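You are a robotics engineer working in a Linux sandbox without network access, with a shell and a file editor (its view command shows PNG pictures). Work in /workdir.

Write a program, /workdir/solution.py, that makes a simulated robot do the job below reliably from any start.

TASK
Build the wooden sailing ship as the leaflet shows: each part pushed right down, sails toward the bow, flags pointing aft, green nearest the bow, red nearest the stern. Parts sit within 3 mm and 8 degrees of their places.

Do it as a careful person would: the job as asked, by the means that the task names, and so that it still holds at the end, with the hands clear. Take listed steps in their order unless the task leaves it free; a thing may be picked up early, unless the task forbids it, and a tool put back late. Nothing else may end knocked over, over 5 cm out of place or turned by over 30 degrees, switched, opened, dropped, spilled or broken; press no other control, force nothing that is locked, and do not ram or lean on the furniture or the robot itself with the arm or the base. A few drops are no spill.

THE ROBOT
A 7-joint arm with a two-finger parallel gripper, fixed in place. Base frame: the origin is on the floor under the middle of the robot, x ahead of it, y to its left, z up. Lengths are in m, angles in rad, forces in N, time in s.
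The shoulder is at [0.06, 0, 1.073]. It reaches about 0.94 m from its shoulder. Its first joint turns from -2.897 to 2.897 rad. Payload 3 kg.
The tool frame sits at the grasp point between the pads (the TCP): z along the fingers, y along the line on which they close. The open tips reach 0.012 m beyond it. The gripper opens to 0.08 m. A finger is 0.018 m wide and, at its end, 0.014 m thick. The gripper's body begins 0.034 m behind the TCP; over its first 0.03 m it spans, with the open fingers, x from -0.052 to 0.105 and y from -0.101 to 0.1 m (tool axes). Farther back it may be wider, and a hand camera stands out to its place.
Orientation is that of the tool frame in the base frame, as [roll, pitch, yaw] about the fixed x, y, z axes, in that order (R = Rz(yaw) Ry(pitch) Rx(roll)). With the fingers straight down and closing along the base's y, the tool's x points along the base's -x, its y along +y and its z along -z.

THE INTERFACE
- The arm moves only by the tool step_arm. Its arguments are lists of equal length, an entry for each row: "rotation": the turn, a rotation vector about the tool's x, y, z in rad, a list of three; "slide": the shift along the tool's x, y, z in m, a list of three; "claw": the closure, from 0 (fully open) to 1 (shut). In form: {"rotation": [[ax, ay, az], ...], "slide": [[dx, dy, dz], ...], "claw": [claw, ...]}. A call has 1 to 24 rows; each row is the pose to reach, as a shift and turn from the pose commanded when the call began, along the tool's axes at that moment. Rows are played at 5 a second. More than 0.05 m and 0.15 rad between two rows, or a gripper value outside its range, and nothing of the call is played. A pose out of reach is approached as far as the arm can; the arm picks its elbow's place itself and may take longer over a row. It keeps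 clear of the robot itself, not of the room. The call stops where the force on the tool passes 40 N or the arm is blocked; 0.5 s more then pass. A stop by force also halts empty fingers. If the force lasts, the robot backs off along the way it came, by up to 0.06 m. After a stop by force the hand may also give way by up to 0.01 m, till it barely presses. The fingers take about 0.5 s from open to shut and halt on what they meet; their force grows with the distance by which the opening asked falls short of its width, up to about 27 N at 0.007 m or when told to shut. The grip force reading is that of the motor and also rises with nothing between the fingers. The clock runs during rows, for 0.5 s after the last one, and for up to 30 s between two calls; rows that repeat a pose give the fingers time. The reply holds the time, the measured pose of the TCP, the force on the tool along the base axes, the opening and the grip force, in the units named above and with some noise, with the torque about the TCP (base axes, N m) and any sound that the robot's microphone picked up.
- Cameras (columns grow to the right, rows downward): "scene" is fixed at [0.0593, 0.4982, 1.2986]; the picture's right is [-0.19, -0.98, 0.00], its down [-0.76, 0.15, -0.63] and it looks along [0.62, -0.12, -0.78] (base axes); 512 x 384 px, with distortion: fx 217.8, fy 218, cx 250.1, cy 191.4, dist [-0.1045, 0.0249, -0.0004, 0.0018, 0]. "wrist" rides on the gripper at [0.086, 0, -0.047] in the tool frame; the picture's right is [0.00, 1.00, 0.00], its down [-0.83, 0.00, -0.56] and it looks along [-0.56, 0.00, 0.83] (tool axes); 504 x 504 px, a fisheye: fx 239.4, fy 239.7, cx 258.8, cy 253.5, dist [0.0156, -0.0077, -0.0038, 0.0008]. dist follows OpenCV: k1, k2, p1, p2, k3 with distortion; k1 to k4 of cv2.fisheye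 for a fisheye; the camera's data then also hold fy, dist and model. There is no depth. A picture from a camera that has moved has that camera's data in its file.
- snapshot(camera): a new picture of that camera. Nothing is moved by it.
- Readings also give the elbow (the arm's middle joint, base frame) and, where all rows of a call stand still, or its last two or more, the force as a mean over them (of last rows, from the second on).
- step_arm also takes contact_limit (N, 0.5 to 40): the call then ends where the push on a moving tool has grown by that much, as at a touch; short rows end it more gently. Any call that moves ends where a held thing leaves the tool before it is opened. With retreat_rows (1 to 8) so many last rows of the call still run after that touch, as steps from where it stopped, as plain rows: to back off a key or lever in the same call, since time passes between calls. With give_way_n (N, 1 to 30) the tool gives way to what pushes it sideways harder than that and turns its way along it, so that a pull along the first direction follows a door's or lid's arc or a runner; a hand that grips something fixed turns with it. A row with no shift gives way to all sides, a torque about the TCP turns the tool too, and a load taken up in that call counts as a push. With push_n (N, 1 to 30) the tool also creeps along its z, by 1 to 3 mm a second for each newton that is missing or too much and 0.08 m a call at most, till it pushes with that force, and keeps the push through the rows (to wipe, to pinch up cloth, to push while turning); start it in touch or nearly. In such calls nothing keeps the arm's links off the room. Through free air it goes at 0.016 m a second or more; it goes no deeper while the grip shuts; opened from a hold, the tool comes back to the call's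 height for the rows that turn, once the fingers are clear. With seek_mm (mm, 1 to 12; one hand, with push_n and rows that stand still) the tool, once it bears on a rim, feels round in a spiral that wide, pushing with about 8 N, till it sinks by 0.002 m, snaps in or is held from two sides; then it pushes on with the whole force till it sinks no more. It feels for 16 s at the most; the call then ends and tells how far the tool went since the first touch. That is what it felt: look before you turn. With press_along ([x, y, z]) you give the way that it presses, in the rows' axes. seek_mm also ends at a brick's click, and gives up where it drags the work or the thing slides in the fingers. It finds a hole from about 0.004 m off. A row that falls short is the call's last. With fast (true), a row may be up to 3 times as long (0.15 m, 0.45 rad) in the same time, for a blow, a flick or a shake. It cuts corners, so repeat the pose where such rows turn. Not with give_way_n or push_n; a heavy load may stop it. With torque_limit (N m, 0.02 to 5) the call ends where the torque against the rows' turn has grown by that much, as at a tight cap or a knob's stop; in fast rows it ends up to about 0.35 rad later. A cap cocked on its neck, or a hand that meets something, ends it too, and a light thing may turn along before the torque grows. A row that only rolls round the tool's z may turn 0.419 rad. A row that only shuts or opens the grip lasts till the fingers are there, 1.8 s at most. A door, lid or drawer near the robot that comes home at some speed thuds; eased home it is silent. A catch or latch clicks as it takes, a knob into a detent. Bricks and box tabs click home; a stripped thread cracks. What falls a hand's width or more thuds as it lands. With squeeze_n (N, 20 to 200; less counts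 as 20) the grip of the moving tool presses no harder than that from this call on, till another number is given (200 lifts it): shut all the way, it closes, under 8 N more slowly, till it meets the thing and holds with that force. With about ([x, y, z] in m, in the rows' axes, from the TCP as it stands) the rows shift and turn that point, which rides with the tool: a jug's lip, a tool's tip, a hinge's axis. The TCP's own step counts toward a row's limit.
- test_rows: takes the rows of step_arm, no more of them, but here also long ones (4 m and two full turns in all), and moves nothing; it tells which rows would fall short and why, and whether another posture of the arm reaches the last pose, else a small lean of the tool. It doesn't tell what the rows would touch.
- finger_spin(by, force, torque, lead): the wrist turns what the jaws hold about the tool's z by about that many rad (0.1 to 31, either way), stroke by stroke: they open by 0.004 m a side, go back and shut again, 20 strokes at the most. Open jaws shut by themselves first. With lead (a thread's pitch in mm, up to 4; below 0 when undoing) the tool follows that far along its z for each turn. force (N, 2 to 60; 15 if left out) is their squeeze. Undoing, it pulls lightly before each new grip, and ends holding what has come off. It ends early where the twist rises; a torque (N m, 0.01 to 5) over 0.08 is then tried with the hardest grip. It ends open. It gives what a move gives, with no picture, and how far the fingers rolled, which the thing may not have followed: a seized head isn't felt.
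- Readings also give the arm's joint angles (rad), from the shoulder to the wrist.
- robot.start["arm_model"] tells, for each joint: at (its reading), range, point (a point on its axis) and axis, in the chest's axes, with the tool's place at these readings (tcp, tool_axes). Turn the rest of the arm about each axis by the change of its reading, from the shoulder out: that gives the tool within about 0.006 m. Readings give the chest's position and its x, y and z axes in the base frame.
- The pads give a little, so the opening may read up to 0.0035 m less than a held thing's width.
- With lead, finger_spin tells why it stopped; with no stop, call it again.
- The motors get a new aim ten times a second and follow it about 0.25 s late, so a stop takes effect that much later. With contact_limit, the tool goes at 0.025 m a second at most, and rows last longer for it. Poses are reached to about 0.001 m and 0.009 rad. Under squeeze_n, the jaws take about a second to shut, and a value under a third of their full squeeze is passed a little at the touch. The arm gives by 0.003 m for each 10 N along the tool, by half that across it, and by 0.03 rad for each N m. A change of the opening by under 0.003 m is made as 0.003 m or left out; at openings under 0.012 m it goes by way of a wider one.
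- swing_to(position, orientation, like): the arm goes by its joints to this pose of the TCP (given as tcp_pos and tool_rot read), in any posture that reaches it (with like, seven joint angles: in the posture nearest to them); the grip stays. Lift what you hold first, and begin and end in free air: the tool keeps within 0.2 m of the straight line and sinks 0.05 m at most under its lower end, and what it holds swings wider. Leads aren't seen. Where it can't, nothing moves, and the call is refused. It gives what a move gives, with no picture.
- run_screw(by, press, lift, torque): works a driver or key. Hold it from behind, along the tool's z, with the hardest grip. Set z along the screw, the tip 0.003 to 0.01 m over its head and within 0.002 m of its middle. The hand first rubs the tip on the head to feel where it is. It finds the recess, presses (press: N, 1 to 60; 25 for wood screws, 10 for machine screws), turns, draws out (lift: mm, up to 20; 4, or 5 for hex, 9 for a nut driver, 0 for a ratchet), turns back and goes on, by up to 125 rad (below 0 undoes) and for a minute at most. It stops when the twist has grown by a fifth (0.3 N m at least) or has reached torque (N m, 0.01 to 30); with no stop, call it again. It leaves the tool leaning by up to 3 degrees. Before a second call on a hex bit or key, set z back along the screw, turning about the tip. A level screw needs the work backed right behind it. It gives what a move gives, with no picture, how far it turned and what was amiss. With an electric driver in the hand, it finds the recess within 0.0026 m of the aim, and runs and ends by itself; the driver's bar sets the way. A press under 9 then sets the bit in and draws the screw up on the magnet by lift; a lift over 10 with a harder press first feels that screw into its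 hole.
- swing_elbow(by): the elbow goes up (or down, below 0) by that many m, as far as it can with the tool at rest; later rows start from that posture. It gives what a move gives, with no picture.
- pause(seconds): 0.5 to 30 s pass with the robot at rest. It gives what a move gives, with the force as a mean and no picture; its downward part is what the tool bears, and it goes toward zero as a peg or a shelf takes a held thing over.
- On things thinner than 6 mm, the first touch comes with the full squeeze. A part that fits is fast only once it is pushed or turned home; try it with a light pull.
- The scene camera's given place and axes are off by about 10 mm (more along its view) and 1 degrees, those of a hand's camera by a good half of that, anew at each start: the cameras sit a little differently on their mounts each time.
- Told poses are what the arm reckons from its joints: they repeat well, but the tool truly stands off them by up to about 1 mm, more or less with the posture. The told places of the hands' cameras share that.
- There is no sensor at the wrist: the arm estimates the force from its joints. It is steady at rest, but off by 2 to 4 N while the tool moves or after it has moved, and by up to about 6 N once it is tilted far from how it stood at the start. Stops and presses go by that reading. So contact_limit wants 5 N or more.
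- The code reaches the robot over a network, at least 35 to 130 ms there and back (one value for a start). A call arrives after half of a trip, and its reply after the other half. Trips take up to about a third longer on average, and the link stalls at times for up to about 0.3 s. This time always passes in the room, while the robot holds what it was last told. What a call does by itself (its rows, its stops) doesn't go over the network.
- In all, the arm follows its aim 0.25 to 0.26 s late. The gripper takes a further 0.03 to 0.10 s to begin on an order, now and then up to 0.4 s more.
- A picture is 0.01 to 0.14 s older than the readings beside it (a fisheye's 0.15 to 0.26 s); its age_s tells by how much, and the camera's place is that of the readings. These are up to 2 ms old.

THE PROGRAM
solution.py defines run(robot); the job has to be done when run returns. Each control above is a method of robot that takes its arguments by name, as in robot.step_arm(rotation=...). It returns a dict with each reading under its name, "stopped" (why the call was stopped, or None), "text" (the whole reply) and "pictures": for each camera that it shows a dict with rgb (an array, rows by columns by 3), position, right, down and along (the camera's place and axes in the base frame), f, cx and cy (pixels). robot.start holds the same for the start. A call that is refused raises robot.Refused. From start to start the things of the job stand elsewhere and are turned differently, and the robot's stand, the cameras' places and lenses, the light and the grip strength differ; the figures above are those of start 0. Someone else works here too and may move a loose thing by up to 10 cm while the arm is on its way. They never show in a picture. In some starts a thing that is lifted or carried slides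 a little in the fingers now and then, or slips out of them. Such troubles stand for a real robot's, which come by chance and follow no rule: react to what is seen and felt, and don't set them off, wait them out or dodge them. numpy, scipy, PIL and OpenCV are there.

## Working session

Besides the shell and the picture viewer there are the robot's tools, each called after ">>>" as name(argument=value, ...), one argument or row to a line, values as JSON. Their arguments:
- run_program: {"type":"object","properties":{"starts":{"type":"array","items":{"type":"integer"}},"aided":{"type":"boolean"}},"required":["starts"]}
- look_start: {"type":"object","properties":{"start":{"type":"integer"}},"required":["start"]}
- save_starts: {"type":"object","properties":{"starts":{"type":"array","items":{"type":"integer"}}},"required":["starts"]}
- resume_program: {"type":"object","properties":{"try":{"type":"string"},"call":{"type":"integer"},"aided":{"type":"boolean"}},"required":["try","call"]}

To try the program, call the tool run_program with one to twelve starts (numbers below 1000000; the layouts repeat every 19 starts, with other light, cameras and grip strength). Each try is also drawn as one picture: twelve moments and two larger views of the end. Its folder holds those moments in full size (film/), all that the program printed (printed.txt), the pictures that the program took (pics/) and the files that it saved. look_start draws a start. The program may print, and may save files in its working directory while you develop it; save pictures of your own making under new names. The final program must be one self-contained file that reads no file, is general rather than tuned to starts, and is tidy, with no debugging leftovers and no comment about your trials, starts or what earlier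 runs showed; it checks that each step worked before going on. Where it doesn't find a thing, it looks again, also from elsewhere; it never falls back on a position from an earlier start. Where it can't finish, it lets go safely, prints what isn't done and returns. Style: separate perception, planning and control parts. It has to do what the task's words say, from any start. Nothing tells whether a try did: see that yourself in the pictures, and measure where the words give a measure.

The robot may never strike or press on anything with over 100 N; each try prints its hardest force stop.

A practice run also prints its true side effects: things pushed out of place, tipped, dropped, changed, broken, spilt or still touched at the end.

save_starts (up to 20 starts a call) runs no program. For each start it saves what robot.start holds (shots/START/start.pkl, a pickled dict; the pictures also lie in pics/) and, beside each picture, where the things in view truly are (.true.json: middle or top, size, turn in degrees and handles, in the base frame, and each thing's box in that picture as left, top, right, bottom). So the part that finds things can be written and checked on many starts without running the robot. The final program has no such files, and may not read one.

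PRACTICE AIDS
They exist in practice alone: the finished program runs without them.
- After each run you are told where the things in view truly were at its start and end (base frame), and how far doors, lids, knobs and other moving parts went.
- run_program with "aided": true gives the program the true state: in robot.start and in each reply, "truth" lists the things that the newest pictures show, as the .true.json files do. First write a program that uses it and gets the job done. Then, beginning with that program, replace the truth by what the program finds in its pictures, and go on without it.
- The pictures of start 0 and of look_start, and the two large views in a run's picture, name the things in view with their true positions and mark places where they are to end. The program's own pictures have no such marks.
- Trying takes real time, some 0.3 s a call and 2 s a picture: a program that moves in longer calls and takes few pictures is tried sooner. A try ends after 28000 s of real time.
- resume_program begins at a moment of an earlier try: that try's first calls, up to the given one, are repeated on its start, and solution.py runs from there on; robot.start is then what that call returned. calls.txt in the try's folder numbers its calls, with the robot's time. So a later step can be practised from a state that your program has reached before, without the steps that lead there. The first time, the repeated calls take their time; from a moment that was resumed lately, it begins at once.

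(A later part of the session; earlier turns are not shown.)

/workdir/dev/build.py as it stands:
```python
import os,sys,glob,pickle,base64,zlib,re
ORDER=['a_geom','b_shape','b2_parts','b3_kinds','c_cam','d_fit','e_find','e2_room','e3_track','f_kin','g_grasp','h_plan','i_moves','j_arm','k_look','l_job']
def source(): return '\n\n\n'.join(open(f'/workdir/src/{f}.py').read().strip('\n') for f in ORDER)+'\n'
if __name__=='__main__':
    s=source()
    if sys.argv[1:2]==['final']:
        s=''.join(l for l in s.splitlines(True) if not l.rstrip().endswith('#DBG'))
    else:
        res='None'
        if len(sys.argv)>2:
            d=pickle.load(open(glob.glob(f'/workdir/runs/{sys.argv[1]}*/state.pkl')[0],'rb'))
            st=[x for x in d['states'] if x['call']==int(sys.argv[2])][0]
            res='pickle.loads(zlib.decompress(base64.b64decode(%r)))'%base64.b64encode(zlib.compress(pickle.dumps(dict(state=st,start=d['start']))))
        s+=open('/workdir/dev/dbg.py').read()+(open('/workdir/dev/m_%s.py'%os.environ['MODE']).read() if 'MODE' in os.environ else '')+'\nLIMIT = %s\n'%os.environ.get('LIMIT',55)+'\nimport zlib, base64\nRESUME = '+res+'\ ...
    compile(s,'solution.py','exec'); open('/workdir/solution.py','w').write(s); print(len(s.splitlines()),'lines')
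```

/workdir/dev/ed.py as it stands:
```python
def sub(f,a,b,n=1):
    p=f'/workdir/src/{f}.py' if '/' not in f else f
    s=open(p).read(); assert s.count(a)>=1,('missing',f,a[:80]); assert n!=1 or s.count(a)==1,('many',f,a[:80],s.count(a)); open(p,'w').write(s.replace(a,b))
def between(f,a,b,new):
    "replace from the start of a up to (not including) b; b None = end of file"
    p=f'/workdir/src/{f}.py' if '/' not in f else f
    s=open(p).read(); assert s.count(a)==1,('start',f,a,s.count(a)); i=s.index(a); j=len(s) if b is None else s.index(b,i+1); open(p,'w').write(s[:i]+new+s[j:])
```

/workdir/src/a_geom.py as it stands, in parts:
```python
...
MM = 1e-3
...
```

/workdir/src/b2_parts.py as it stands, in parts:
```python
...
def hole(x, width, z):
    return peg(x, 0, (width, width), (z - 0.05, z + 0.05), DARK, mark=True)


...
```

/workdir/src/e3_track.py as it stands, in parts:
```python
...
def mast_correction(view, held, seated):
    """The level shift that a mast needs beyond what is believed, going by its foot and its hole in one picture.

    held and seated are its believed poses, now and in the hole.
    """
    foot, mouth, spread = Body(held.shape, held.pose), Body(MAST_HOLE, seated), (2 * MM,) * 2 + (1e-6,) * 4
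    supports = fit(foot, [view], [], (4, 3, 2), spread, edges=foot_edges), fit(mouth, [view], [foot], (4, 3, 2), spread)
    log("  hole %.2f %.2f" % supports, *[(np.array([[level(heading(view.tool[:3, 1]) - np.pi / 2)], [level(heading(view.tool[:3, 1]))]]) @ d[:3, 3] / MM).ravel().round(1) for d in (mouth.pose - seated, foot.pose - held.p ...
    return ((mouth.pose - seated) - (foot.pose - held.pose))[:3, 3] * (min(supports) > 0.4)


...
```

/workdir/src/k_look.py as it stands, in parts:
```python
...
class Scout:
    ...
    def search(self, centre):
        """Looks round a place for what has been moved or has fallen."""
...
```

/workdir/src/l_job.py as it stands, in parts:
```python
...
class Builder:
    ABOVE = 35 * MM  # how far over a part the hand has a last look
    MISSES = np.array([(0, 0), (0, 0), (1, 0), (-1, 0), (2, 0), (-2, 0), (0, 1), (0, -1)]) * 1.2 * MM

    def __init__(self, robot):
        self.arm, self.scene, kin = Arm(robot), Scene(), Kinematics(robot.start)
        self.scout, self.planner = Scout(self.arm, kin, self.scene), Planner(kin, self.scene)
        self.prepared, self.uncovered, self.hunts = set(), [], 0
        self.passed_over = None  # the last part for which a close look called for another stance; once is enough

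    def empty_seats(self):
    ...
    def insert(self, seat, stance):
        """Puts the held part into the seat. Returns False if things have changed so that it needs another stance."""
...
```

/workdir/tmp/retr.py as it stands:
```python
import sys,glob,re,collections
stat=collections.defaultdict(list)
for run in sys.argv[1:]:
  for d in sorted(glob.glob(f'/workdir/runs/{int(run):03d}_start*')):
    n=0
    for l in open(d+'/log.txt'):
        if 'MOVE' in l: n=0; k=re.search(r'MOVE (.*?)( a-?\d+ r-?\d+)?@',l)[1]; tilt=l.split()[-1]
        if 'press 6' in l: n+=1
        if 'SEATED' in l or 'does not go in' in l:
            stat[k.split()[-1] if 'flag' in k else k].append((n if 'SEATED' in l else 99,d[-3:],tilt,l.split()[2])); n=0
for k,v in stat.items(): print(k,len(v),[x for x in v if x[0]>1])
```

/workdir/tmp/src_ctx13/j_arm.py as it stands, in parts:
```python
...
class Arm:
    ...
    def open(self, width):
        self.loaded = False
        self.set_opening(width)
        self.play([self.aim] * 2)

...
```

```bash
cd /workdir; sed -n 85,170p runs/032_start224/log.txt; python tmp/retr.py 29 30 32
```

```text
 459 c308 p105   SEATED cannon to starboard
 459 c308 p105   sits cannon@452,369 0.60 2 [0.0 -0.9 -0.5|0.4 0.7 -0.1] T(-0 0 0) y0 t0/0
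 459 c308 p105 checkpoint cpu 139 mem 221/399
 459 c308 p105 MOVE cannon@477,240 -> cannon to port  5.3 w32 tilt 15
 464 c312 p107   seen 0.66 [-0.2 0.3 0.5|0.0 -0.0 0.1] T(-1 1 0) y1 t0/0
 467 c315 p108   again 0.64 [-0.1 0.1 -0.3|-0.0 -0.0 -0.3]
 471 c318 p109   again 0.65 [0.0 -0.1 0.3|0.0 -0.0 1.3]
 472 c320 p110   pinch 0.60 open 31.0 2 [-0.1 0.7 0.0|1.4 1.4 0.3]
 476 c323 p111   held 0.85 askew [0.2 0.1 -0.2|1.9 1.3 -1.0] T(-1 0 1) y-0 t0/2
 498 c336 p114   laid cannon@292,318 0.67 [-0.5 -0.8 -0.0|0.0 -0.0 -0.8] T(-0 -0 0) y0 t0/0
 498 c336 p114 checkpoint cpu 146 mem 227/399
 498 c336 p114 MOVE cannon@292,318 -> cannon to port direct 0.7 w16 tilt 0
 504 c340 p116   seen 0.71 [-0.4 -0.5 -0.3|0.0 -0.0 0.1] T(-1 -1 1) y0 t0/0
 508 c343 p117   again 0.70 [0.0 0.1 0.1|-0.0 -0.0 0.0]
 511 c346 p118   again 0.68 [-0.0 0.1 0.1|-0.0 -0.0 -0.1]
 512 c348 p119   pinch 0.80 open 15.4 1 [-0.3 -0.5 -0.0|0.4 -0.4 -0.0]
 516 c351 p120   held 0.81 square [-0.1 -0.9 -0.7|0.0 -0.3 -0.0] T(-0 -0 0) y0 t0/1
 520 c355 p122   base 0.85 [0.0 -0.2 0.4|0.0 -0.0 0.0] held 0.87 T(-1 -1 0) y0 t1/0
 523 c358 p123   base 0.84 [-0.1 -0.1 0.5|0.0 -0.0 -0.0] held 0.81 T(-2 -1 1) y0 t0/0
 528 c362 p123   press 6 short -0.7 [ 0.6 -0.5] [0.5 0.9] [-0.2 -0.5] [0.5 0.3] [2.1, 0.7, 1.5]
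 529 c363 p123   press 14 short -0.8 [0.5 0.4] [2.8, 0.6, 0.7]
 537 c371 p125   SEATED cannon to port
 537 c371 p125   sits cannon@493,409 0.55 2 [0.1 -0.2 -0.3|-0.3 0.3 -0.1] T(-1 0 0) y0 t0/0
 537 c371 p125 checkpoint cpu 148 mem 227/399
 537 c371 p125 MOVE short mast@284,622 -> short mast at the bow direct 0.2 w8 tilt 0
 542 c375 p127   seen 0.69 [-0.0 -0.3 0.5|-0.0 0.1 -0.9] T?
 546 c378 p128   again 0.68 [0.2 0.3 -0.2|0.1 -0.1 2.5]
 549 c381 p129   again 0.70 [0.1 0.0 -0.1|-0.0 -0.0 -1.0]
 551 c383 p130   pinch 0.92 open 7.5 1 [0.2 -0.5 0.2|0.2 -0.0 -1.0]
 554 c386 p131   held 0.94 square [-0.8 -0.8 -0.5|0.1 0.2 0.0] T?
 560 c390 p133   base 0.82 [0.3 0.3 0.6|0.0 -0.1 0.0] held 0.95 T?
 563 c393 p134   base 0.80 [0.5 0.5 0.9|0.0 -0.1 0.0] held 0.92 T?
 567 c397 p134   press 6 short 13.0 [-1.   1.1] [0.3 0.4] [0.3 0.5] [0.7 0.3] [1.0, -0.7, 1.1]
 568 c398 p134   press 14 short 12.9 [0.4 0.1] [0.0, -0.3, 2.7]
 571 c401 p135   base 0.81 [0.6 0.5 0.9|0.0 -0.1 0.0] held 0.95 T?
 575 c405 p135   press 6 short 12.6 [-0.2  0.9] [ 0.  -0.2] [-0.9  0.5] [-0.7  0.6] [0.1, 1.0, 2.1]
 576 c406 p135   press 14 short 12.7 [-0.2  0.6] [-0.6, -0.4, 0.9]
 578 c409 p136   base 0.81 [0.6 0.5 0.8|0.0 -0.1 0.0] held 0.73 T?
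 583 c413 p136   press 6 short 13.0 [-0.5  1.7] [-1.2  0.4] [ 0.2 -0.1] [ 0.1 -0. ] [0.3, -0.1, 1.0]
 584 c414 p136   press 14 short 12.8 [1.  0.4] [0.6, 0.3, 1.2]
 586 c417 p137   SLID 0.36 0.74 [-0.1 -0.1 -0.8|0.0 -2.6 0.0] T?
 586 c417 p137   base 0.81 [0.5 0.4 0.8|0.0 -0.1 0.0] held 0.74 T?
 590 c421 p137   press 6 short 13.6 [0.3 1.2] [-0.3 -0.1] [-0.2 -0.1] [-0.3 -0.2] [0.9, 0.2, 2.4]
 592 c422 p137   press 14 short 13.3 [ 0.7 -0.1] [-0.6, -0.6, 3.2]
 594 c425 p138   base 0.81 [0.6 0.5 0.9|0.0 -0.1 0.0] held 0.73 T?
 598 c429 p138   press 6 short 13.1 [-0.3  0.7] [-0.3  0.6] [ 0.1 -0.4] [-0.2 -0.1] [1.4, 0.0, 1.2]
 600 c430 p138   press 14 short 12.8 [0.8 0.1] [1.0, 0.1, 0.3]
 602 c433 p139   SLID 0.40 0.73 [-0.0 -0.0 -0.2|0.0 -3.6 0.0] T?
 613 c439 p141   base 0.77 [0.2 0.2 -0.7|0.0 -0.1 -0.1] held 0.88 T?
 616 c442 p142   base 0.80 [0.3 0.1 -0.2|0.0 -0.1 0.0] held 0.86 T?
 620 c446 p142   press 6 short 14.5 [-1.3 -0.9] [-0.6  0.8] [-0.4 -0.2] [-0.2 -0. ] [-0.5, -0.2, 1.6]
 622 c449 p143   base 0.80 [0.1 0.0 -0.4|0.0 -0.1 0.1] held 0.86 T?
 627 c453 p143   press 6 short 14.9 [-1.4 -1.2] [ 0.2 -0.3] [0.  0.5] [0.3 0.5] [1.0, 0.1, 0.2]
 629 c456 p144   base 0.80 [0.1 -0.2 -0.3|0.0 -0.1 0.1] held 0.85 T?
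 633 c460 p144   press 6 short 14.5 [-0.6  0.7] [-0.3 -0.2] [0.  0.2] [0.1 0.2] [0.3, 0.3, 1.3]
 635 c463 p145   base 0.80 [0.1 -0.2 -0.2|0.0 -0.1 0.1] held 0.84 T?
 640 c467 p145   press 6 short 14.4 [-0.7 -0.2] [-0.2 -0.2] [0.6 0.4] [0.7 0.1] [2.0, -0.2, 0.9]
 642 c470 p146   base 0.80 [0.0 -0.2 -0.2|0.0 -0.1 0.1] held 0.82 T?
 646 c474 p146   press 6 short 14.3 [-0.9 -1.2] [-0.2  1.2] [0.3 0.2] [0.2 0. ] [2.3, 1.2, 1.2]
 647 c475 p146   press 14 short 14.3 [0.6 0.3] [1.5, 0.8, 1.2]
 650 c478 p147   base 0.80 [0.1 0.0 -0.4|0.0 -0.1 0.1] held 0.81 T?
 654 c482 p147   press 6 short 14.7 [-1.  -0.6] [-0.5  0.1] [-0.5 -0.1] [-0.1 -0. ] [1.9, -0.1, 1.3]
 656 c485 p148   base 0.80 [0.1 -0.1 -0.3|0.0 -0.1 0.1] held 0.78 T?
 660 c489 p148   press 6 short 14.4 [-0. -0.] [0.4 0.3] [-0.5  0.1] [-0.6  0.3] [0.1, -0.8, 0.4]
 661 c490 p148   press 14 short 14.5 [0.2 1.2] [0.2, 0.0, 2.2]
 664 c493 p149   base 0.80 [0.1 -0.1 -0.4|0.0 -0.1 0.1] held 0.75 T?
 668 c497 p149   press 6 short 14.3 [-0.8 -0.7] [0.9 0.6] [-0.4  0.5] [ 0.1 -0.3] [-0.1, 0.4, -0.3]
 669 c498 p149   press 14 short 14.3 [ 0.1 -0.1] [0.3, 0.1, 1.1]
 671 c500 p149 TROUBLE the part does not go in
 671 c500 p149 checkpoint cpu 154 mem 227/399
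 681 c504 p150   hull 0.37 False [-0.5 0.5 0.0|-0.0 0.0 1.0]
 691 c513 p152   laid short mast a116 r-89@457,181 0.61 [-1.1 -9.2 95.0|-125.9 -124.4 -5.2] T?
 691 c513 p152 checkpoint cpu 159 mem 229/399
 691 c513 p152 MOVE long mast@254,718 -> long mast in the middle direct 0.6 w8 tilt 0
 701 c517 p154   seen 0.72 [-0.0 0.3 0.3|-0.0 0.1 0.7] T(-1 0 0) y-1 t0/0
 705 c520 p155   again 0.73 [0.1 -0.0 0.1|-0.0 -0.0 -0.9]
 708 c523 p156   again 0.77 [0.0 -0.0 -0.1|0.0 0.0 -0.4]
 710 c525 p157   pinch 0.96 open 7.5 1 [0.1 0.2 0.1|0.0 0.0 -0.3]
 713 c528 p158   held 0.92 square [0.2 -0.9 0.3|0.1 0.1 -0.0] T(-1 1 1) y0 t0/0
 718 c532 p160   base 0.90 [0.0 -0.1 0.2|-0.0 -0.0 -0.0] held 0.88 T(1 0 0) y0 t0/0
 721 c535 p161   base 0.89 [0.0 -0.1 0.5|-0.0 -0.0 -0.0] held 0.77 T(0 1 0) y0 t0/0
 726 c539 p161   press 6 short -1.1 [0.3 0.3] [ 0.7 -0.3] [ 0.7 -0.2] [-0.1  0.2] [1.7, -0.5, 0.8]
 728 c540 p161   press 14 short -0.9 [0.6 1.1] [2.0, 0.6, 1.7]
 736 c548 p163   SEATED long mast in the middle
 736 c548 p163   sits long mast@436,425 0.67 2 [0.8 -0.3 -1.1|0.1 -0.4 -0.2] T(-1 1 -0) y0 t0/0
 736 c548 p163 checkpoint cpu 165 mem 228/399
lifeboat 19 [(2, '214', '15', 'p44'), (3, '107', '18', 'p81'), (2, '219', '0', 'p55')]
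short mast 38 [(6, '209', '45', 'p267'), (99, '210', '45', 'p113'), (13, '210', '45', 'p145'), (99, '216', '45', 'p121'), (3, '216', '45', 'p247'), (99, '224', '0', 'p149')]
long mast 17 [(2, '213', '45', 'p223'), (99, '214', '45', 'p153'), (2, '107', '18', 'p137'), (2, '181', '18', 'p136'), (7, '221', '18', 'p172')]
large sail 42 [(3, '213', '0', 'p236'), (2, '213', '0', 'p259'), (3, '216', '0', 'p269'), (2, '216', '51', 'p301'), (3, '107', '0', 'p161'), (3, '129', '0', 'p172'), (3, '129', '0', 'p185'), (2, '181', '7', 'p159'), (2, '217', '0', 'p170'), (2, '219', '7', 'p135'), (3, '220', '0', 'p153'), (5, '220', '51', 'p190'), (3, '221', '0', 'p196'), (3, '221', '51', 'p253'), (3, '222', '0', 'p148'), (3, '222', '0', 'p172')]
topmast 39 [(2, '213', '27', 'p283'), (5, '216', '0', 'p316'), (3, '107', '9', 'p223'), (5, '107', '9', 'p238'), (2, '129', '0', 'p234'), (2, '181', '0', 'p213'), (3, '217', '0', 'p205'), (2, '219', '0', 'p191'), (2, '222', '0', 'p195')]
cabin 11 []
helm 11 [(2, '129', '0', 'p77'), (2, '222', '9', 'p66')]
cannon 22 [(3, '222', '0', 'p82'), (3, '224', '0', 'p105')]
small sail 25 [(3, '129', '0', 'p261'), (4, '228', '0', 'p217')]
flag 24 [(2, '107', '0', 'p307'), (3, '107', '0', 'p320'), (3, '107', '0', 'p333'), (3, '221', '0', 'p358'), (3, '222', '0', 'p273')]
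```

```bash
cd /workdir; cat tmp/big.py; python tmp/t_hole.py 32 2>&1 | tail; python tmp/big.py 32 224 180,170,160 134 135 142 143 172 161
```

```text
import sys,glob,cv2,json,numpy as np
run,s=sys.argv[1:3]; x0,y0,w=map(int,sys.argv[3].split(',')); ks=list(map(int,sys.argv[4:]))
fs=sorted(glob.glob(f'/workdir/runs/{run}_start{s}/pics/*_wrist.png'),key=lambda f:int(f.split('/')[-1].split('_')[0]))
ims=[]
for k in ks:
    im=cv2.resize(cv2.imread(fs[k])[y0:y0+w,x0:x0+w],(460,460),interpolation=cv2.INTER_CUBIC); im=(255*(im/255.)**0.6).astype(np.uint8); cv2.putText(im,'%d/%s'%(k,fs[k].split('/')[-1].split('_')[0]),(2,20),0,0.7,(255,0,0),2); ims.append(im)
    j=json.load(open(fs[k][:-3]+'json')); print(k,j['position'],j['along'])
while len(ims)%3: ims.append(np.zeros_like(ims[0]))
cv2.imwrite('/workdir/tmp/v.png',np.vstack([np.hstack(ims[i:i+3]) for i in range(0,len(ims),3)]))
032_start224 134 short he bow tilt 0   hole 0.70 0.81 [ 0.3 -0.6] [0.5 1. ] short 13.0
032_start224 161 long  middle tilt 0   hole 0.69 0.76 [0.4 0.3] [0.2 0.6] short -1.1
032_start224 172 short he bow tilt 0   hole 0.72 0.79 [ 0.9 -0.2] [0.8 0.2] short -0.3
032_start228 113 short he bow tilt 0   hole 0.68 0.81 [0.6 0.8] [1.3 0.2] short -1.4
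032_start228 124 long  middle tilt 18   hole 0.61 0.82 [ 1.2 -0.6] [ 1.7 -1.9] short -1.1
032_start228 135 short  stern tilt 9   hole 0.57 0.83 [-0.6  0.7] [ 0.8 -0.4] short -1.4Traceback (most recent call last):
  File "/workdir/tmp/big.py", line 6, in <module>
    im=cv2.resize(cv2.imread(fs[k])[y0:y0+w,x0:x0+w],(460,460),interpolation=cv2.INTER_CUBIC); im=(255*(im/255.)**0.6).astype(np.uint8); cv2.putText(im,'%d/%s'%(k,fs[k].split('/')[-1].split('_')[0]),(2,20),0,0.7,(255,0,0),2); ims.append(im)
                             ~~^^^
IndexError: list index out of range
```

```bash
cd /workdir; cat > tmp/p14.py <<'E'
import sys,glob,re,collections
D={'cabin':8,'lifeboat':8,'helm':8,'cannon':8,'short mast':15,'long mast':15,'large sail':26,'topmast':14,'small sail':25,'flag':13}
stat=collections.defaultdict(list)
for run in sys.argv[1:]:
  for d in sorted(glob.glob(f'/workdir/runs/{int(run):03d}_start*/log.txt')):
    for l in open(d):
        if 'MOVE' in l:
            m=re.search(r'MOVE (.*?)( a-?\d+ r-?\d+)?@',l)
            if not m: continue
            k=m[1]; k='flag' if 'flag' in k else k
        if 'press 6' in l: s6=float(l.split('short')[1].split()[0])
        if 'press 14' in l:
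            s14=float(l.split('short')[1].split()[0])
            if s6>3: stat[k].append((round(D[k]-s6,1),s14<3))
for k,v in stat.items(): print(k,'went in:',sorted(x for x,ok in v if ok),'\n    stuck:',sorted(x for x,ok in v if not ok))
E
python tmp/p14.py 26 27 28 29 30 32; python tmp/big.py 032 224 180,170,160 134 135 142 143 172 161
```

```text
cannon went in: [0.7, 1.0, 1.0, 1.6, 1.7, 1.8, 1.9, 1.9, 1.9, 1.9, 2.3, 2.3, 2.3, 2.6, 2.8] 
    stuck: [0.9, 1.0, 1.0, 1.7, 2.2, 2.2]
large sail went in: [12.2] 
    stuck: [0.8, 0.8]
small sail went in: [21.9] 
    stuck: [19.0]
cabin went in: [0.8, 1.0, 1.2, 1.5, 1.9, 2.0, 2.0, 2.1, 2.1, 2.3, 2.7] 
    stuck: [1.0, 1.7, 1.8, 2.6]
helm went in: [0.9, 1.0, 1.2, 1.6, 2.0] 
    stuck: [0.7, 0.9, 0.9, 1.3, 1.3, 1.4, 1.5, 1.8]
flag went in: [1.1] 
    stuck: [0.6, 0.7, 0.8, 1.4, 1.5, 1.5, 1.6, 1.7, 1.8, 1.8, 1.9, 2.0]
lifeboat went in: [0.9, 1.0, 1.2, 1.3, 1.4, 1.5] 
    stuck: [1.2, 1.2, 1.7, 1.9]
short mast went in: [0.8, 0.8, 1.0, 1.5, 2.2, 2.3, 4.3] 
    stuck: [0.6, 0.7, 0.7, 0.7, 0.8, 0.9, 1.0, 1.0, 1.1, 1.1, 1.1, 1.2, 1.3, 1.3, 1.3, 1.3, 1.3, 1.3, 1.4, 1.4, 1.5, 1.5, 1.5, 1.5, 1.5, 1.6, 1.6, 1.6, 1.7, 1.7, 1.7, 1.7, 1.8, 1.8, 1.9, 1.9, 1.9, 1.9, 1.9, 1.9, 2.0, 2.0, 2.0, 2.1, 2.2, 2.2, 2.3, 2.4, 2.4, 2.4, 2.4, 2.8, 5.5, 5.6, 5.6, 5.8, 5.8, 5.8, 5.9, 5.9, 5.9, 5.9, 5.9, 5.9, 6.0, 6.0, 6.0, 6.1, 6.1, 6.1, 6.1, 6.2, 6.2, 6.2, 6.2, 6.3, 6.3, 6.4, 6.4]
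long mast went in: [1.9] 
    stuck: [1.0, 1.2, 1.8, 1.8, 1.9, 1.9, 1.9, 1.9, 2.0, 2.0, 2.0, 2.1, 2.1, 2.1, 2.1, 2.2, 2.2, 2.2, 2.2, 2.3, 2.3, 2.3, 2.3, 2.4, 2.4, 2.4, 2.4, 2.4, 2.4, 2.4, 2.5, 2.5, 2.6, 2.6, 2.6, 2.6, 2.8, 2.8, 2.8, 2.9, 3.0, 3.4, 3.8, 4.9, 4.9, 5.0, 5.0, 5.1, 5.1, 5.2, 5.2, 5.3, 5.3, 5.4, 5.4, 5.5, 5.6, 5.6, 5.7, 5.9, 6.0, 6.3]
134 [0.5686, 0.4158, 0.9692] [-0.3962, -0.4019, -0.8255]
135 [0.57, 0.4135, 0.9724] [-0.4081, -0.3935, -0.8237]
142 [0.451, 0.4133, 0.9764] [0.3361, -0.3405, -0.8781]
143 [0.4504, 0.4135, 0.979] [0.3384, -0.3385, -0.8781]
172 [0.5675, 0.2926, 0.9693] [-0.3971, 0.3999, -0.8261]
161 [0.375, 0.3661, 0.99] [0.3976, 0.395, -0.8281]
```

View /workdir/tmp/v.png

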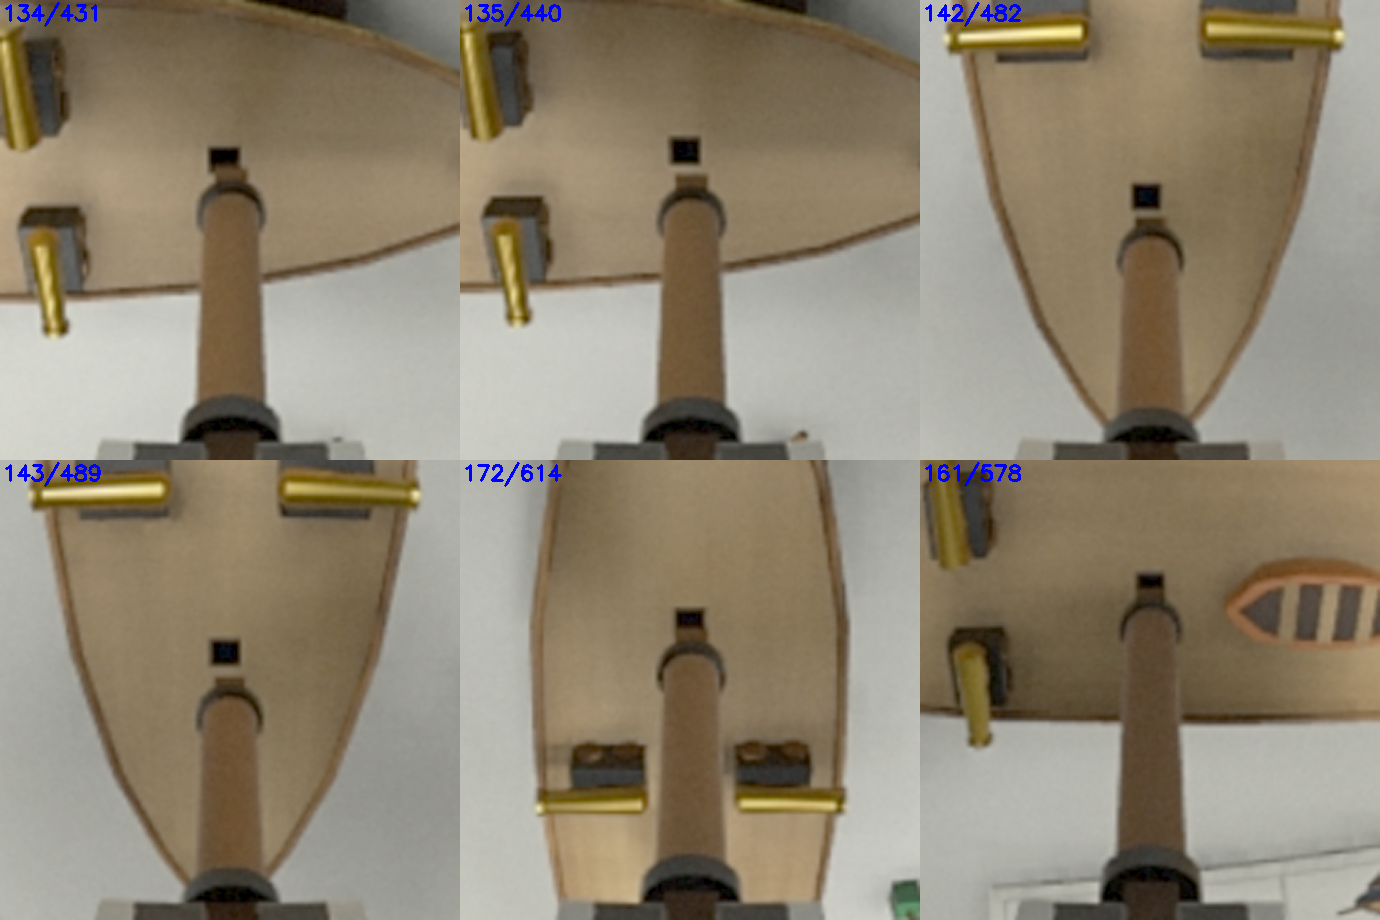

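```bash
cd /workdir; python - <<'E'
import sys; sys.path.insert(0,'dev')
from ed import *
sub('e3_track','''    held and seated are its believed poses, now and in the hole.
''','''    held and seated are its believed poses, now and in the hole. The picture is trusted a little more than the belief.
''')
sub('e3_track','return ((mouth.pose - seated) - (foot.pose - held.pose))[:3, 3] * (min(supports) > 0.4)','return ((mouth.pose - seated) - (foot.pose - held.pose))[:3, 3] * (0.7 if min(supports) > 0.4 else 0)')
sub('l_job','np.array([(0, 0), (0, 0), (1, 0), (-1, 0), (2, 0), (-2, 0), (0, 1), (0, -1)]) * 1.2 * MM','np.array([(0, 0), (0.6, 0), (1.2, 0), (-1.2, 0), (0.6, 1.2), (0.6, -1.2), (2.4, 0), (-2.4, 0)]) * MM')
E
MODE=masts LIMIT=25 python dev/build.py
```

```text
3125 lines
```

>>> run_program(
  starts=[224,228,221,107,181,217,203,220],
)

```text
start 224: the program ran to its end; ended at 257 s after 192 calls; force stops 0; side effects: none; picture: runs/033_start224/film.png
truly, at the start (base frame, m): ship hull middle [0.453, 0.409, 0.791], turned -45.0 degrees; ship cabin middle [0.164, 0.444, 0.759], turned 102.0 degrees; ship helm middle [0.424, 0.257, 0.759], turned 114.0 degrees; lifeboat middle [0.245, 0.318, 0.748], turned -148.0 degrees; model cannon middle [0.476, 0.241, 0.751], turned 54.0 degrees; model cannon middle [0.676, 0.226, 0.751], turned -169.0 degrees; short mast middle [0.268, 0.671, 0.803], turned -72.0 degrees; large sail middle [0.132, 0.689, 0.766], turned -167.0 degrees; topmast middle [0.378, 0.303, 0.783], turned -143.0 degrees; small sail middle [0.365, 0.159, 0.761], turned 103.0 degrees; red flag middle [0.398, 0.353, 0.758], turned -50.0 degrees; long mast middle [0.253, 0.718, 0.813], turned -72.0 degrees; large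 sail middle [0.042, 0.531, 0.784], turned -27.0 degrees; topmast middle [0.616, 0.406, 0.783], turned -153.0 degrees; small sail middle [0.554, 0.086, 0.779], turned -33.0 degrees; yellow flag middle [0.237, 0.486, 0.758], turned -130.0 degrees
truly, at the end (base frame, m): ship hull middle [0.453, 0.409, 0.791], turned -45.0 degrees; ship cabin middle [0.164, 0.444, 0.759], turned 102.0 degrees; ship helm middle [0.424, 0.257, 0.759], turned 114.0 degrees; lifeboat middle [0.245, 0.318, 0.748], turned -148.0 degrees; model cannon middle [0.476, 0.241, 0.751], turned 54.0 degrees; model cannon middle [0.676, 0.226, 0.751], turned -169.0 degrees; short mast middle [0.368, 0.494, 0.851], turned -45.0 degrees; large sail middle [0.132, 0.689, 0.766], turned -167.0 degrees; topmast middle [0.378, 0.303, 0.783], turned -143.0 degrees; small sail middle [0.365, 0.159, 0.761], turned 103.0 degrees; red flag middle [0.398, 0.353, 0.758], turned -50.0 degrees; long mast middle [0.435, 0.427, 0.861], turned -135.0 degrees; large sail middle [0.042, 0.531, 0.784], turned -27.0 degrees; topmast middle [0.616, 0.406, 0.783], turned -153.0 degrees; small sail middle [0.554, 0.086, 0.779], turned -33.0 degrees; yellow flag middle [0.237, 0.486, 0.758], turned -130.0 degrees
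The ship is built.

start 228: the program ran to its end; ended at 249 s after 183 calls; force stops 0; side effects: none; picture: runs/033_start228/film.png
truly, at the start (base frame, m): ship hull middle [0.642, 0.427, 0.791], turned -41.0 degrees; ship cabin middle [0.364, 0.34, 0.759], turned 2.0 degrees; ship helm middle [0.425, 0.28, 0.759], turned -10.0 degrees; lifeboat middle [0.599, 0.156, 0.748], turned 35.0 degrees; model cannon middle [0.268, 0.394, 0.751], turned 77.0 degrees; model cannon middle [0.716, -0.062, 0.751], turned 5.0 degrees; short mast middle [0.446, 0.719, 0.803], turned -63.0 degrees; large sail middle [0.235, 0.64, 0.784], turned -35.0 degrees; topmast middle [0.475, 0.234, 0.783], turned -21.0 degrees; small sail middle [0.587, 0.169, 0.756], turned 80.0 degrees; red flag middle [0.614, 0.308, 0.758], turned -151.0 degrees; long mast middle [0.424, 0.764, 0.813], turned -63.0 degrees; large sail middle [0.28, 0.609, 0.784], turned -35.0 degrees; topmast middle [0.796, 0.197, 0.783], turned 24.0 degrees; small sail middle [0.716, 0.06, 0.779], turned -45.0 degrees; yellow flag middle [0.428, 0.418, 0.758], turned 174.0 degrees
truly, at the end (base frame, m): ship hull middle [0.642, 0.427, 0.791], turned -41.0 degrees; ship cabin middle [0.364, 0.34, 0.759], turned 2.0 degrees; ship helm middle [0.425, 0.28, 0.759], turned -10.0 degrees; lifeboat middle [0.599, 0.156, 0.748], turned 35.0 degrees; model cannon middle [0.268, 0.394, 0.751], turned 77.0 degrees; model cannon middle [0.716, -0.062, 0.751], turned 5.0 degrees; short mast middle [0.551, 0.506, 0.851], turned -131.0 degrees; large sail middle [0.235, 0.64, 0.784], turned -35.0 degrees; topmast middle [0.475, 0.234, 0.783], turned -21.0 degrees; small sail middle [0.587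, 0.169, 0.756], turned 80.0 degrees; red flag middle [0.614, 0.308, 0.758], turned -151.0 degrees; long mast middle [0.623, 0.443, 0.861], turned -131.0 degrees; large sail middle [0.28, 0.609, 0.784], turned -35.0 degrees; topmast middle [0.796, 0.197, 0.783], turned 24.0 degrees; small sail middle [0.716, 0.06, 0.779], turned -45.0 degrees; yellow flag middle [0.428, 0.418, 0.758], turned 174.0 degrees
The ship is built.

start 221: the program ran to its end; ended at 260 s after 184 calls; force stops 0; side effects: none; picture: runs/033_start221/film.png
truly, at the start (base frame, m): ship hull middle [0.52, 0.542, 0.791], turned -51.0 degrees; ship cabin middle [0.312, 0.493, 0.759], turned 47.0 degrees; ship helm middle [0.22, 0.476, 0.759], turned 28.0 degrees; lifeboat middle [0.241, 0.652, 0.748], turned 175.0 degrees; model cannon middle [0.501, 0.157, 0.751], turned -49.0 degrees; model cannon middle [0.493, 0.424, 0.751], turned -180.0 degrees; short mast middle [0.312, 0.791, 0.803], turned -33.0 degrees; large sail middle [0.109, 0.762, 0.766], turned 151.0 degrees; topmast middle [0.712, 0.357, 0.783], turned 4.0 degrees; small sail middle [0.488, 0.247, 0.748], turned 107.0 degrees; red flag middle [0.411, 0.471, 0.758], turned -135.0 degrees; long mast middle [0.27, 0.819, 0.813], turned -33.0 degrees; large sail middle [0.156, 0.63, 0.784], turned -35.0 degrees; topmast middle [0.561, 0.094, 0.783], turned -135.0 degrees; small sail middle [0.614, 0.171, 0.779], turned -45.0 degrees; yellow flag middle [0.286, 0.427, 0.758], turned -164.0 degrees
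truly, at the end (base frame, m): ship hull middle [0.52, 0.542, 0.791], turned -51.0 degrees; ship cabin middle [0.312, 0.493, 0.759], turned 47.0 degrees; ship helm middle [0.22, 0.476, 0.759], turned 28.0 degrees; lifeboat middle [0.241, 0.652, 0.748], turned 175.0 degrees; model cannon middle [0.501, 0.157, 0.751], turned -49.0 degrees; model cannon middle [0.493, 0.424, 0.751], turned -180.0 degrees; short mast middle [0.445, 0.635, 0.851], turned -141.0 degrees; large sail middle [0.109, 0.762, 0.766], turned 151.0 degrees; topmast middle [0.712, 0.357, 0.783], turned 4.0 degrees; small sail middle [0.488, 0.247, 0.748], turned 107.0 degrees; red flag middle [0.411, 0.471, 0.758], turned -135.0 degrees; long mast middle [0.505, 0.561, 0.861], turned 39.0 degrees; large sail middle [0.156, 0.63, 0.784], turned -35.0 degrees; topmast middle [0.561, 0.094, 0.783], turned -135.0 degrees; small sail middle [0.614, 0.171, 0.779], turned -45.0 degrees; yellow flag middle [0.286, 0.427, 0.758], turned -164.0 degrees
The ship is built.

start 107: the program ran to its end; ended at 255 s after 182 calls; force stops 0; side effects: none; picture: runs/033_start107/film.png
truly, at the start (base frame, m): ship hull middle [0.52, 0.542, 0.791], turned -51.0 degrees; ship cabin middle [0.312, 0.493, 0.759], turned 47.0 degrees; ship helm middle [0.22, 0.476, 0.759], turned 28.0 degrees; lifeboat middle [0.241, 0.652, 0.748], turned 175.0 degrees; model cannon middle [0.501, 0.157, 0.751], turned -49.0 degrees; model cannon middle [0.493, 0.424, 0.751], turned -180.0 degrees; short mast middle [0.312, 0.791, 0.803], turned -33.0 degrees; large sail middle [0.109, 0.762, 0.766], turned 151.0 degrees; topmast middle [0.712, 0.357, 0.783], turned 4.0 degrees; small sail middle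 [0.488, 0.247, 0.748], turned 107.0 degrees; red flag middle [0.411, 0.471, 0.758], turned -135.0 degrees; long mast middle [0.27, 0.819, 0.813], turned -33.0 degrees; large sail middle [0.156, 0.63, 0.784], turned -35.0 degrees; topmast middle [0.561, 0.094, 0.783], turned -135.0 degrees; small sail middle [0.614, 0.171, 0.779], turned -45.0 degrees; yellow flag middle [0.286, 0.427, 0.758], turned -164.0 degrees
truly, at the end (base frame, m): ship hull middle [0.52, 0.542, 0.791], turned -51.0 degrees; ship cabin middle [0.312, 0.493, 0.759], turned 47.0 degrees; ship helm middle [0.22, 0.476, 0.759], turned 28.0 degrees; lifeboat middle [0.241, 0.652, 0.748], turned 175.0 degrees; model cannon middle [0.501, 0.157, 0.751], turned -49.0 degrees; model cannon middle [0.493, 0.424, 0.751], turned -180.0 degrees; short mast middle [0.445, 0.635, 0.851], turned -141.0 degrees; large sail middle [0.109, 0.762, 0.766], turned 151.0 degrees; topmast middle [0.712, 0.357, 0.783], turned 4.0 degrees; small sail middle [0.488, 0.247, 0.748], turned 107.0 degrees; red flag middle [0.411, 0.471, 0.758], turned -135.0 degrees; long mast middle [0.505, 0.561, 0.861], turned -141.0 degrees; large sail middle [0.156, 0.63, 0.784], turned -35.0 degrees; topmast middle [0.561, 0.094, 0.783], turned -135.0 degrees; small sail middle [0.614, 0.171, 0.779], turned -45.0 degrees; yellow flag middle [0.286, 0.427, 0.758], turned -164.0 degrees
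The ship is built.

start 181: the program ran to its end; ended at 335 s after 220 calls; force stops 0; side effects: none; picture: runs/033_start181/film.png
truly, at the start (base frame, m): ship hull middle [0.498, 0.492, 0.791], turned -45.0 degrees; ship cabin middle [0.316, 0.52, 0.759], turned 48.0 degrees; ship helm middle [0.524, 0.276, 0.759], turned 51.0 degrees; lifeboat middle [0.392, 0.313, 0.748], turned 53.0 degrees; model cannon middle [0.548, 0.6, 0.751], turned -178.0 degrees; model cannon middle [0.745, 0.451, 0.751], turned -91.0 degrees; short mast middle [0.429, 0.727, 0.803], turned -50.0 degrees; large sail middle [0.193, 0.655, 0.75], turned 6.0 degrees; topmast middle [0.604, 0.041, 0.783], turned 11.0 degrees; small sail middle [0.459, 0.202, 0.748], turned 61.0 degrees; red flag middle [0.405, 0.41, 0.758], turned -160.0 degrees; long mast middle [0.397, 0.766, 0.813], turned -50.0 degrees; large sail middle [0.132, 0.573, 0.785], turned -56.0 degrees; topmast middle [0.793, 0.388, 0.783], turned 132.0 degrees; small sail middle [0.607, 0.27, 0.748], turned 60.0 degrees; yellow flag middle [0.276, 0.464, 0.758], turned 152.0 degrees
truly, at the end (base frame, m): ship hull middle [0.498, 0.492, 0.791], turned -45.0 degrees; ship cabin middle [0.316, 0.52, 0.759], turned 48.0 degrees; ship helm middle [0.524, 0.276, 0.759], turned 51.0 degrees; lifeboat middle [0.392, 0.313, 0.748], turned 53.0 degrees; model cannon middle [0.463, 0.289, 0.751], turned 29.0 degrees; model cannon middle [0.745, 0.451, 0.751], turned -91.0 degrees; short mast middle [0.414, 0.576, 0.851], turned -135.0 degrees; large sail middle [0.193, 0.655, 0.75], turned 6.0 degrees; topmast middle [0.604, 0.041, 0.783], turned 11.0 degrees; small sail middle [0.459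, 0.202, 0.748], turned 61.0 degrees; red flag middle [0.405, 0.41, 0.758], turned -160.0 degrees; long mast middle [0.481, 0.509, 0.861], turned -135.0 degrees; large sail middle [0.132, 0.573, 0.785], turned -56.0 degrees; topmast middle [0.793, 0.388, 0.783], turned 132.0 degrees; small sail middle [0.607, 0.27, 0.748], turned 60.0 degrees; yellow flag middle [0.276, 0.464, 0.758], turned 152.0 degrees
The ship is built.

start 217: the program ran to its end; ended at 246 s after 184 calls; force stops 0; side effects: none; picture: runs/033_start217/film.png
truly, at the start (base frame, m): ship hull middle [0.401, 0.473, 0.791], turned -44.0 degrees; ship cabin middle [0.123, 0.453, 0.759], turned 6.0 degrees; ship helm middle [0.315, 0.415, 0.759], turned 164.0 degrees; lifeboat middle [0.214, 0.341, 0.748], turned 113.0 degrees; model cannon middle [0.515, 0.243, 0.751], turned -12.0 degrees; short mast middle [0.161, 0.699, 0.803], turned -43.0 degrees; large sail middle [-0.039, 0.605, 0.784], turned -40.0 degrees; topmast middle [0.689, 0.36, 0.783], turned -105.0 degrees; small sail middle [0.369, 0.215, 0.748], turned 78.0 degrees; red flag middle [0.36, 0.361, 0.758], turned -67.0 degrees; long mast middle [0.124, 0.733, 0.813], turned -43.0 degrees; large sail middle [0.004, 0.57, 0.784], turned -40.0 degrees; topmast middle [0.634, 0.329, 0.783], turned -13.0 degrees; small sail middle [0.476, 0.152, 0.779], turned -45.0 degrees; yellow flag middle [0.231, 0.503, 0.758], turned -61.0 degrees; short mast middle [0.198, 0.665, 0.803], turned -43.0 degrees
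truly, at the end (base frame, m): ship hull middle [0.401, 0.473, 0.791], turned -44.0 degrees; ship cabin middle [0.123, 0.453, 0.759], turned 6.0 degrees; ship helm middle [0.315, 0.415, 0.759], turned 164.0 degrees; lifeboat middle [0.214, 0.341, 0.748], turned 113.0 degrees; model cannon middle [0.515, 0.243, 0.751], turned -12.0 degrees; short mast middle [0.316, 0.556, 0.851], turned -44.0 degrees; large sail middle [-0.039, 0.605, 0.784], turned -40.0 degrees; topmast middle [0.689, 0.36, 0.783], turned -105.0 degrees; small sail middle [0.369, 0.215, 0.748], turned 78.0 degrees; red flag middle [0.36, 0.361, 0.758], turned -67.0 degrees; long mast middle [0.383, 0.49, 0.861], turned -134.0 degrees; large sail middle [0.004, 0.57, 0.784], turned -40.0 degrees; topmast middle [0.634, 0.329, 0.783], turned -13.0 degrees; small sail middle [0.476, 0.152, 0.779], turned -45.0 degrees; yellow flag middle [0.231, 0.503, 0.758], turned -61.0 degrees; short mast middle [0.455, 0.419, 0.851], turned -44.0 degrees
The ship is built.

start 203: the program ran to its end; ended at 249 s after 185 calls; force stops 0; side effects: none; picture: runs/033_start203/film.png
truly, at the start (base frame, m): ship hull middle [0.515, 0.455, 0.791], turned 134.0 degrees; ship cabin middle [0.198, 0.437, 0.759], turned 92.0 degrees; ship helm middle [0.382, 0.17, 0.759], turned -39.0 degrees; lifeboat middle [0.187, 0.338, 0.748], turned 124.0 degrees; model cannon middle [0.421, 0.098, 0.751], turned -84.0 degrees; model cannon middle [0.313, 0.357, 0.751], turned -68.0 degrees; short mast middle [0.181, 0.671, 0.803], turned -56.0 degrees; large sail middle [0.053, 0.619, 0.784], turned -41.0 degrees; topmast middle [0.616, 0.224, 0.783], turned -50.0 degrees; small sail middle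 [0.487, 0.198, 0.748], turned 63.0 degrees; red flag middle [0.375, 0.347, 0.758], turned -90.0 degrees; long mast middle [0.153, 0.712, 0.813], turned -56.0 degrees; large sail middle [0.095, 0.583, 0.784], turned -41.0 degrees; topmast middle [0.519, 0.313, 0.783], turned 106.0 degrees; small sail middle [0.545, 0.105, 0.779], turned -44.0 degrees; yellow flag middle [0.249, 0.36, 0.758], turned -161.0 degrees
truly, at the end (base frame, m): ship hull middle [0.515, 0.455, 0.791], turned 134.0 degrees; ship cabin middle [0.198, 0.437, 0.759], turned 92.0 degrees; ship helm middle [0.382, 0.17, 0.759], turned -39.0 degrees; lifeboat middle [0.187, 0.338, 0.748], turned 124.0 degrees; model cannon middle [0.421, 0.098, 0.751], turned -84.0 degrees; model cannon middle [0.313, 0.357, 0.751], turned -68.0 degrees; short mast middle [0.598, 0.369, 0.851], turned 134.0 degrees; large sail middle [0.053, 0.619, 0.784], turned -41.0 degrees; topmast middle [0.616, 0.224, 0.783], turned -50.0 degrees; small sail middle [0.487, 0.198, 0.748], turned 63.0 degrees; red flag middle [0.375, 0.347, 0.758], turned -90.0 degrees; long mast middle [0.532, 0.438, 0.861], turned -136.0 degrees; large sail middle [0.095, 0.583, 0.784], turned -41.0 degrees; topmast middle [0.519, 0.313, 0.783], turned 106.0 degrees; small sail middle [0.545, 0.105, 0.779], turned -44.0 degrees; yellow flag middle [0.249, 0.36, 0.758], turned -161.0 degrees
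The ship is built.

start 220: the program ran to its end; ended at 255 s after 187 calls; force stops 0; side effects: none; picture: runs/033_start220/film.png
truly, at the start (base frame, m): ship hull middle [0.547, 0.452, 0.791], turned 134.0 degrees; ship cabin middle [0.284, 0.449, 0.759], turned -112.0 degrees; ship helm middle [0.428, 0.237, 0.759], turned 51.0 degrees; lifeboat middle [0.45, 0.361, 0.748], turned 149.0 degrees; model cannon middle [0.433, 0.178, 0.751], turned -52.0 degrees; model cannon middle [0.733, 0.278, 0.751], turned -83.0 degrees; short mast middle [0.245, 0.713, 0.803], turned -76.0 degrees; large sail middle [0.088, 0.643, 0.784], turned -49.0 degrees; topmast middle [0.735, 0.18, 0.783], turned -162.0 degrees; small sail middle [0.533, 0.214, 0.748], turned 108.0 degrees; red flag middle [0.512, 0.333, 0.758], turned -40.0 degrees; long mast middle [0.232, 0.761, 0.813], turned -76.0 degrees; large sail middle [0.124, 0.602, 0.784], turned -49.0 degrees; topmast middle [0.481, 0.088, 0.783], turned 125.0 degrees; small sail middle [0.633, 0.096, 0.779], turned -46.0 degrees; yellow flag middle [0.227, 0.384, 0.758], turned 93.0 degrees
truly, at the end (base frame, m): ship hull middle [0.547, 0.452, 0.791], turned 134.0 degrees; ship cabin middle [0.284, 0.449, 0.759], turned -112.0 degrees; ship helm middle [0.428, 0.237, 0.759], turned 51.0 degrees; lifeboat middle [0.45, 0.361, 0.748], turned 149.0 degrees; model cannon middle [0.433, 0.178, 0.751], turned -52.0 degrees; model cannon middle [0.733, 0.278, 0.751], turned -83.0 degrees; short mast middle [0.629, 0.365, 0.851], turned 44.0 degrees; large sail middle [0.088, 0.643, 0.784], turned -49.0 degrees; topmast middle [0.735, 0.18, 0.783], turned -162.0 degrees; small sail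 middle [0.533, 0.214, 0.748], turned 108.0 degrees; red flag middle [0.512, 0.333, 0.758], turned -40.0 degrees; long mast middle [0.564, 0.435, 0.861], turned 134.0 degrees; large sail middle [0.124, 0.602, 0.784], turned -49.0 degrees; topmast middle [0.481, 0.088, 0.783], turned 125.0 degrees; small sail middle [0.633, 0.096, 0.779], turned -46.0 degrees; yellow flag middle [0.227, 0.384, 0.758], turned 93.0 degrees
The ship is built.
```

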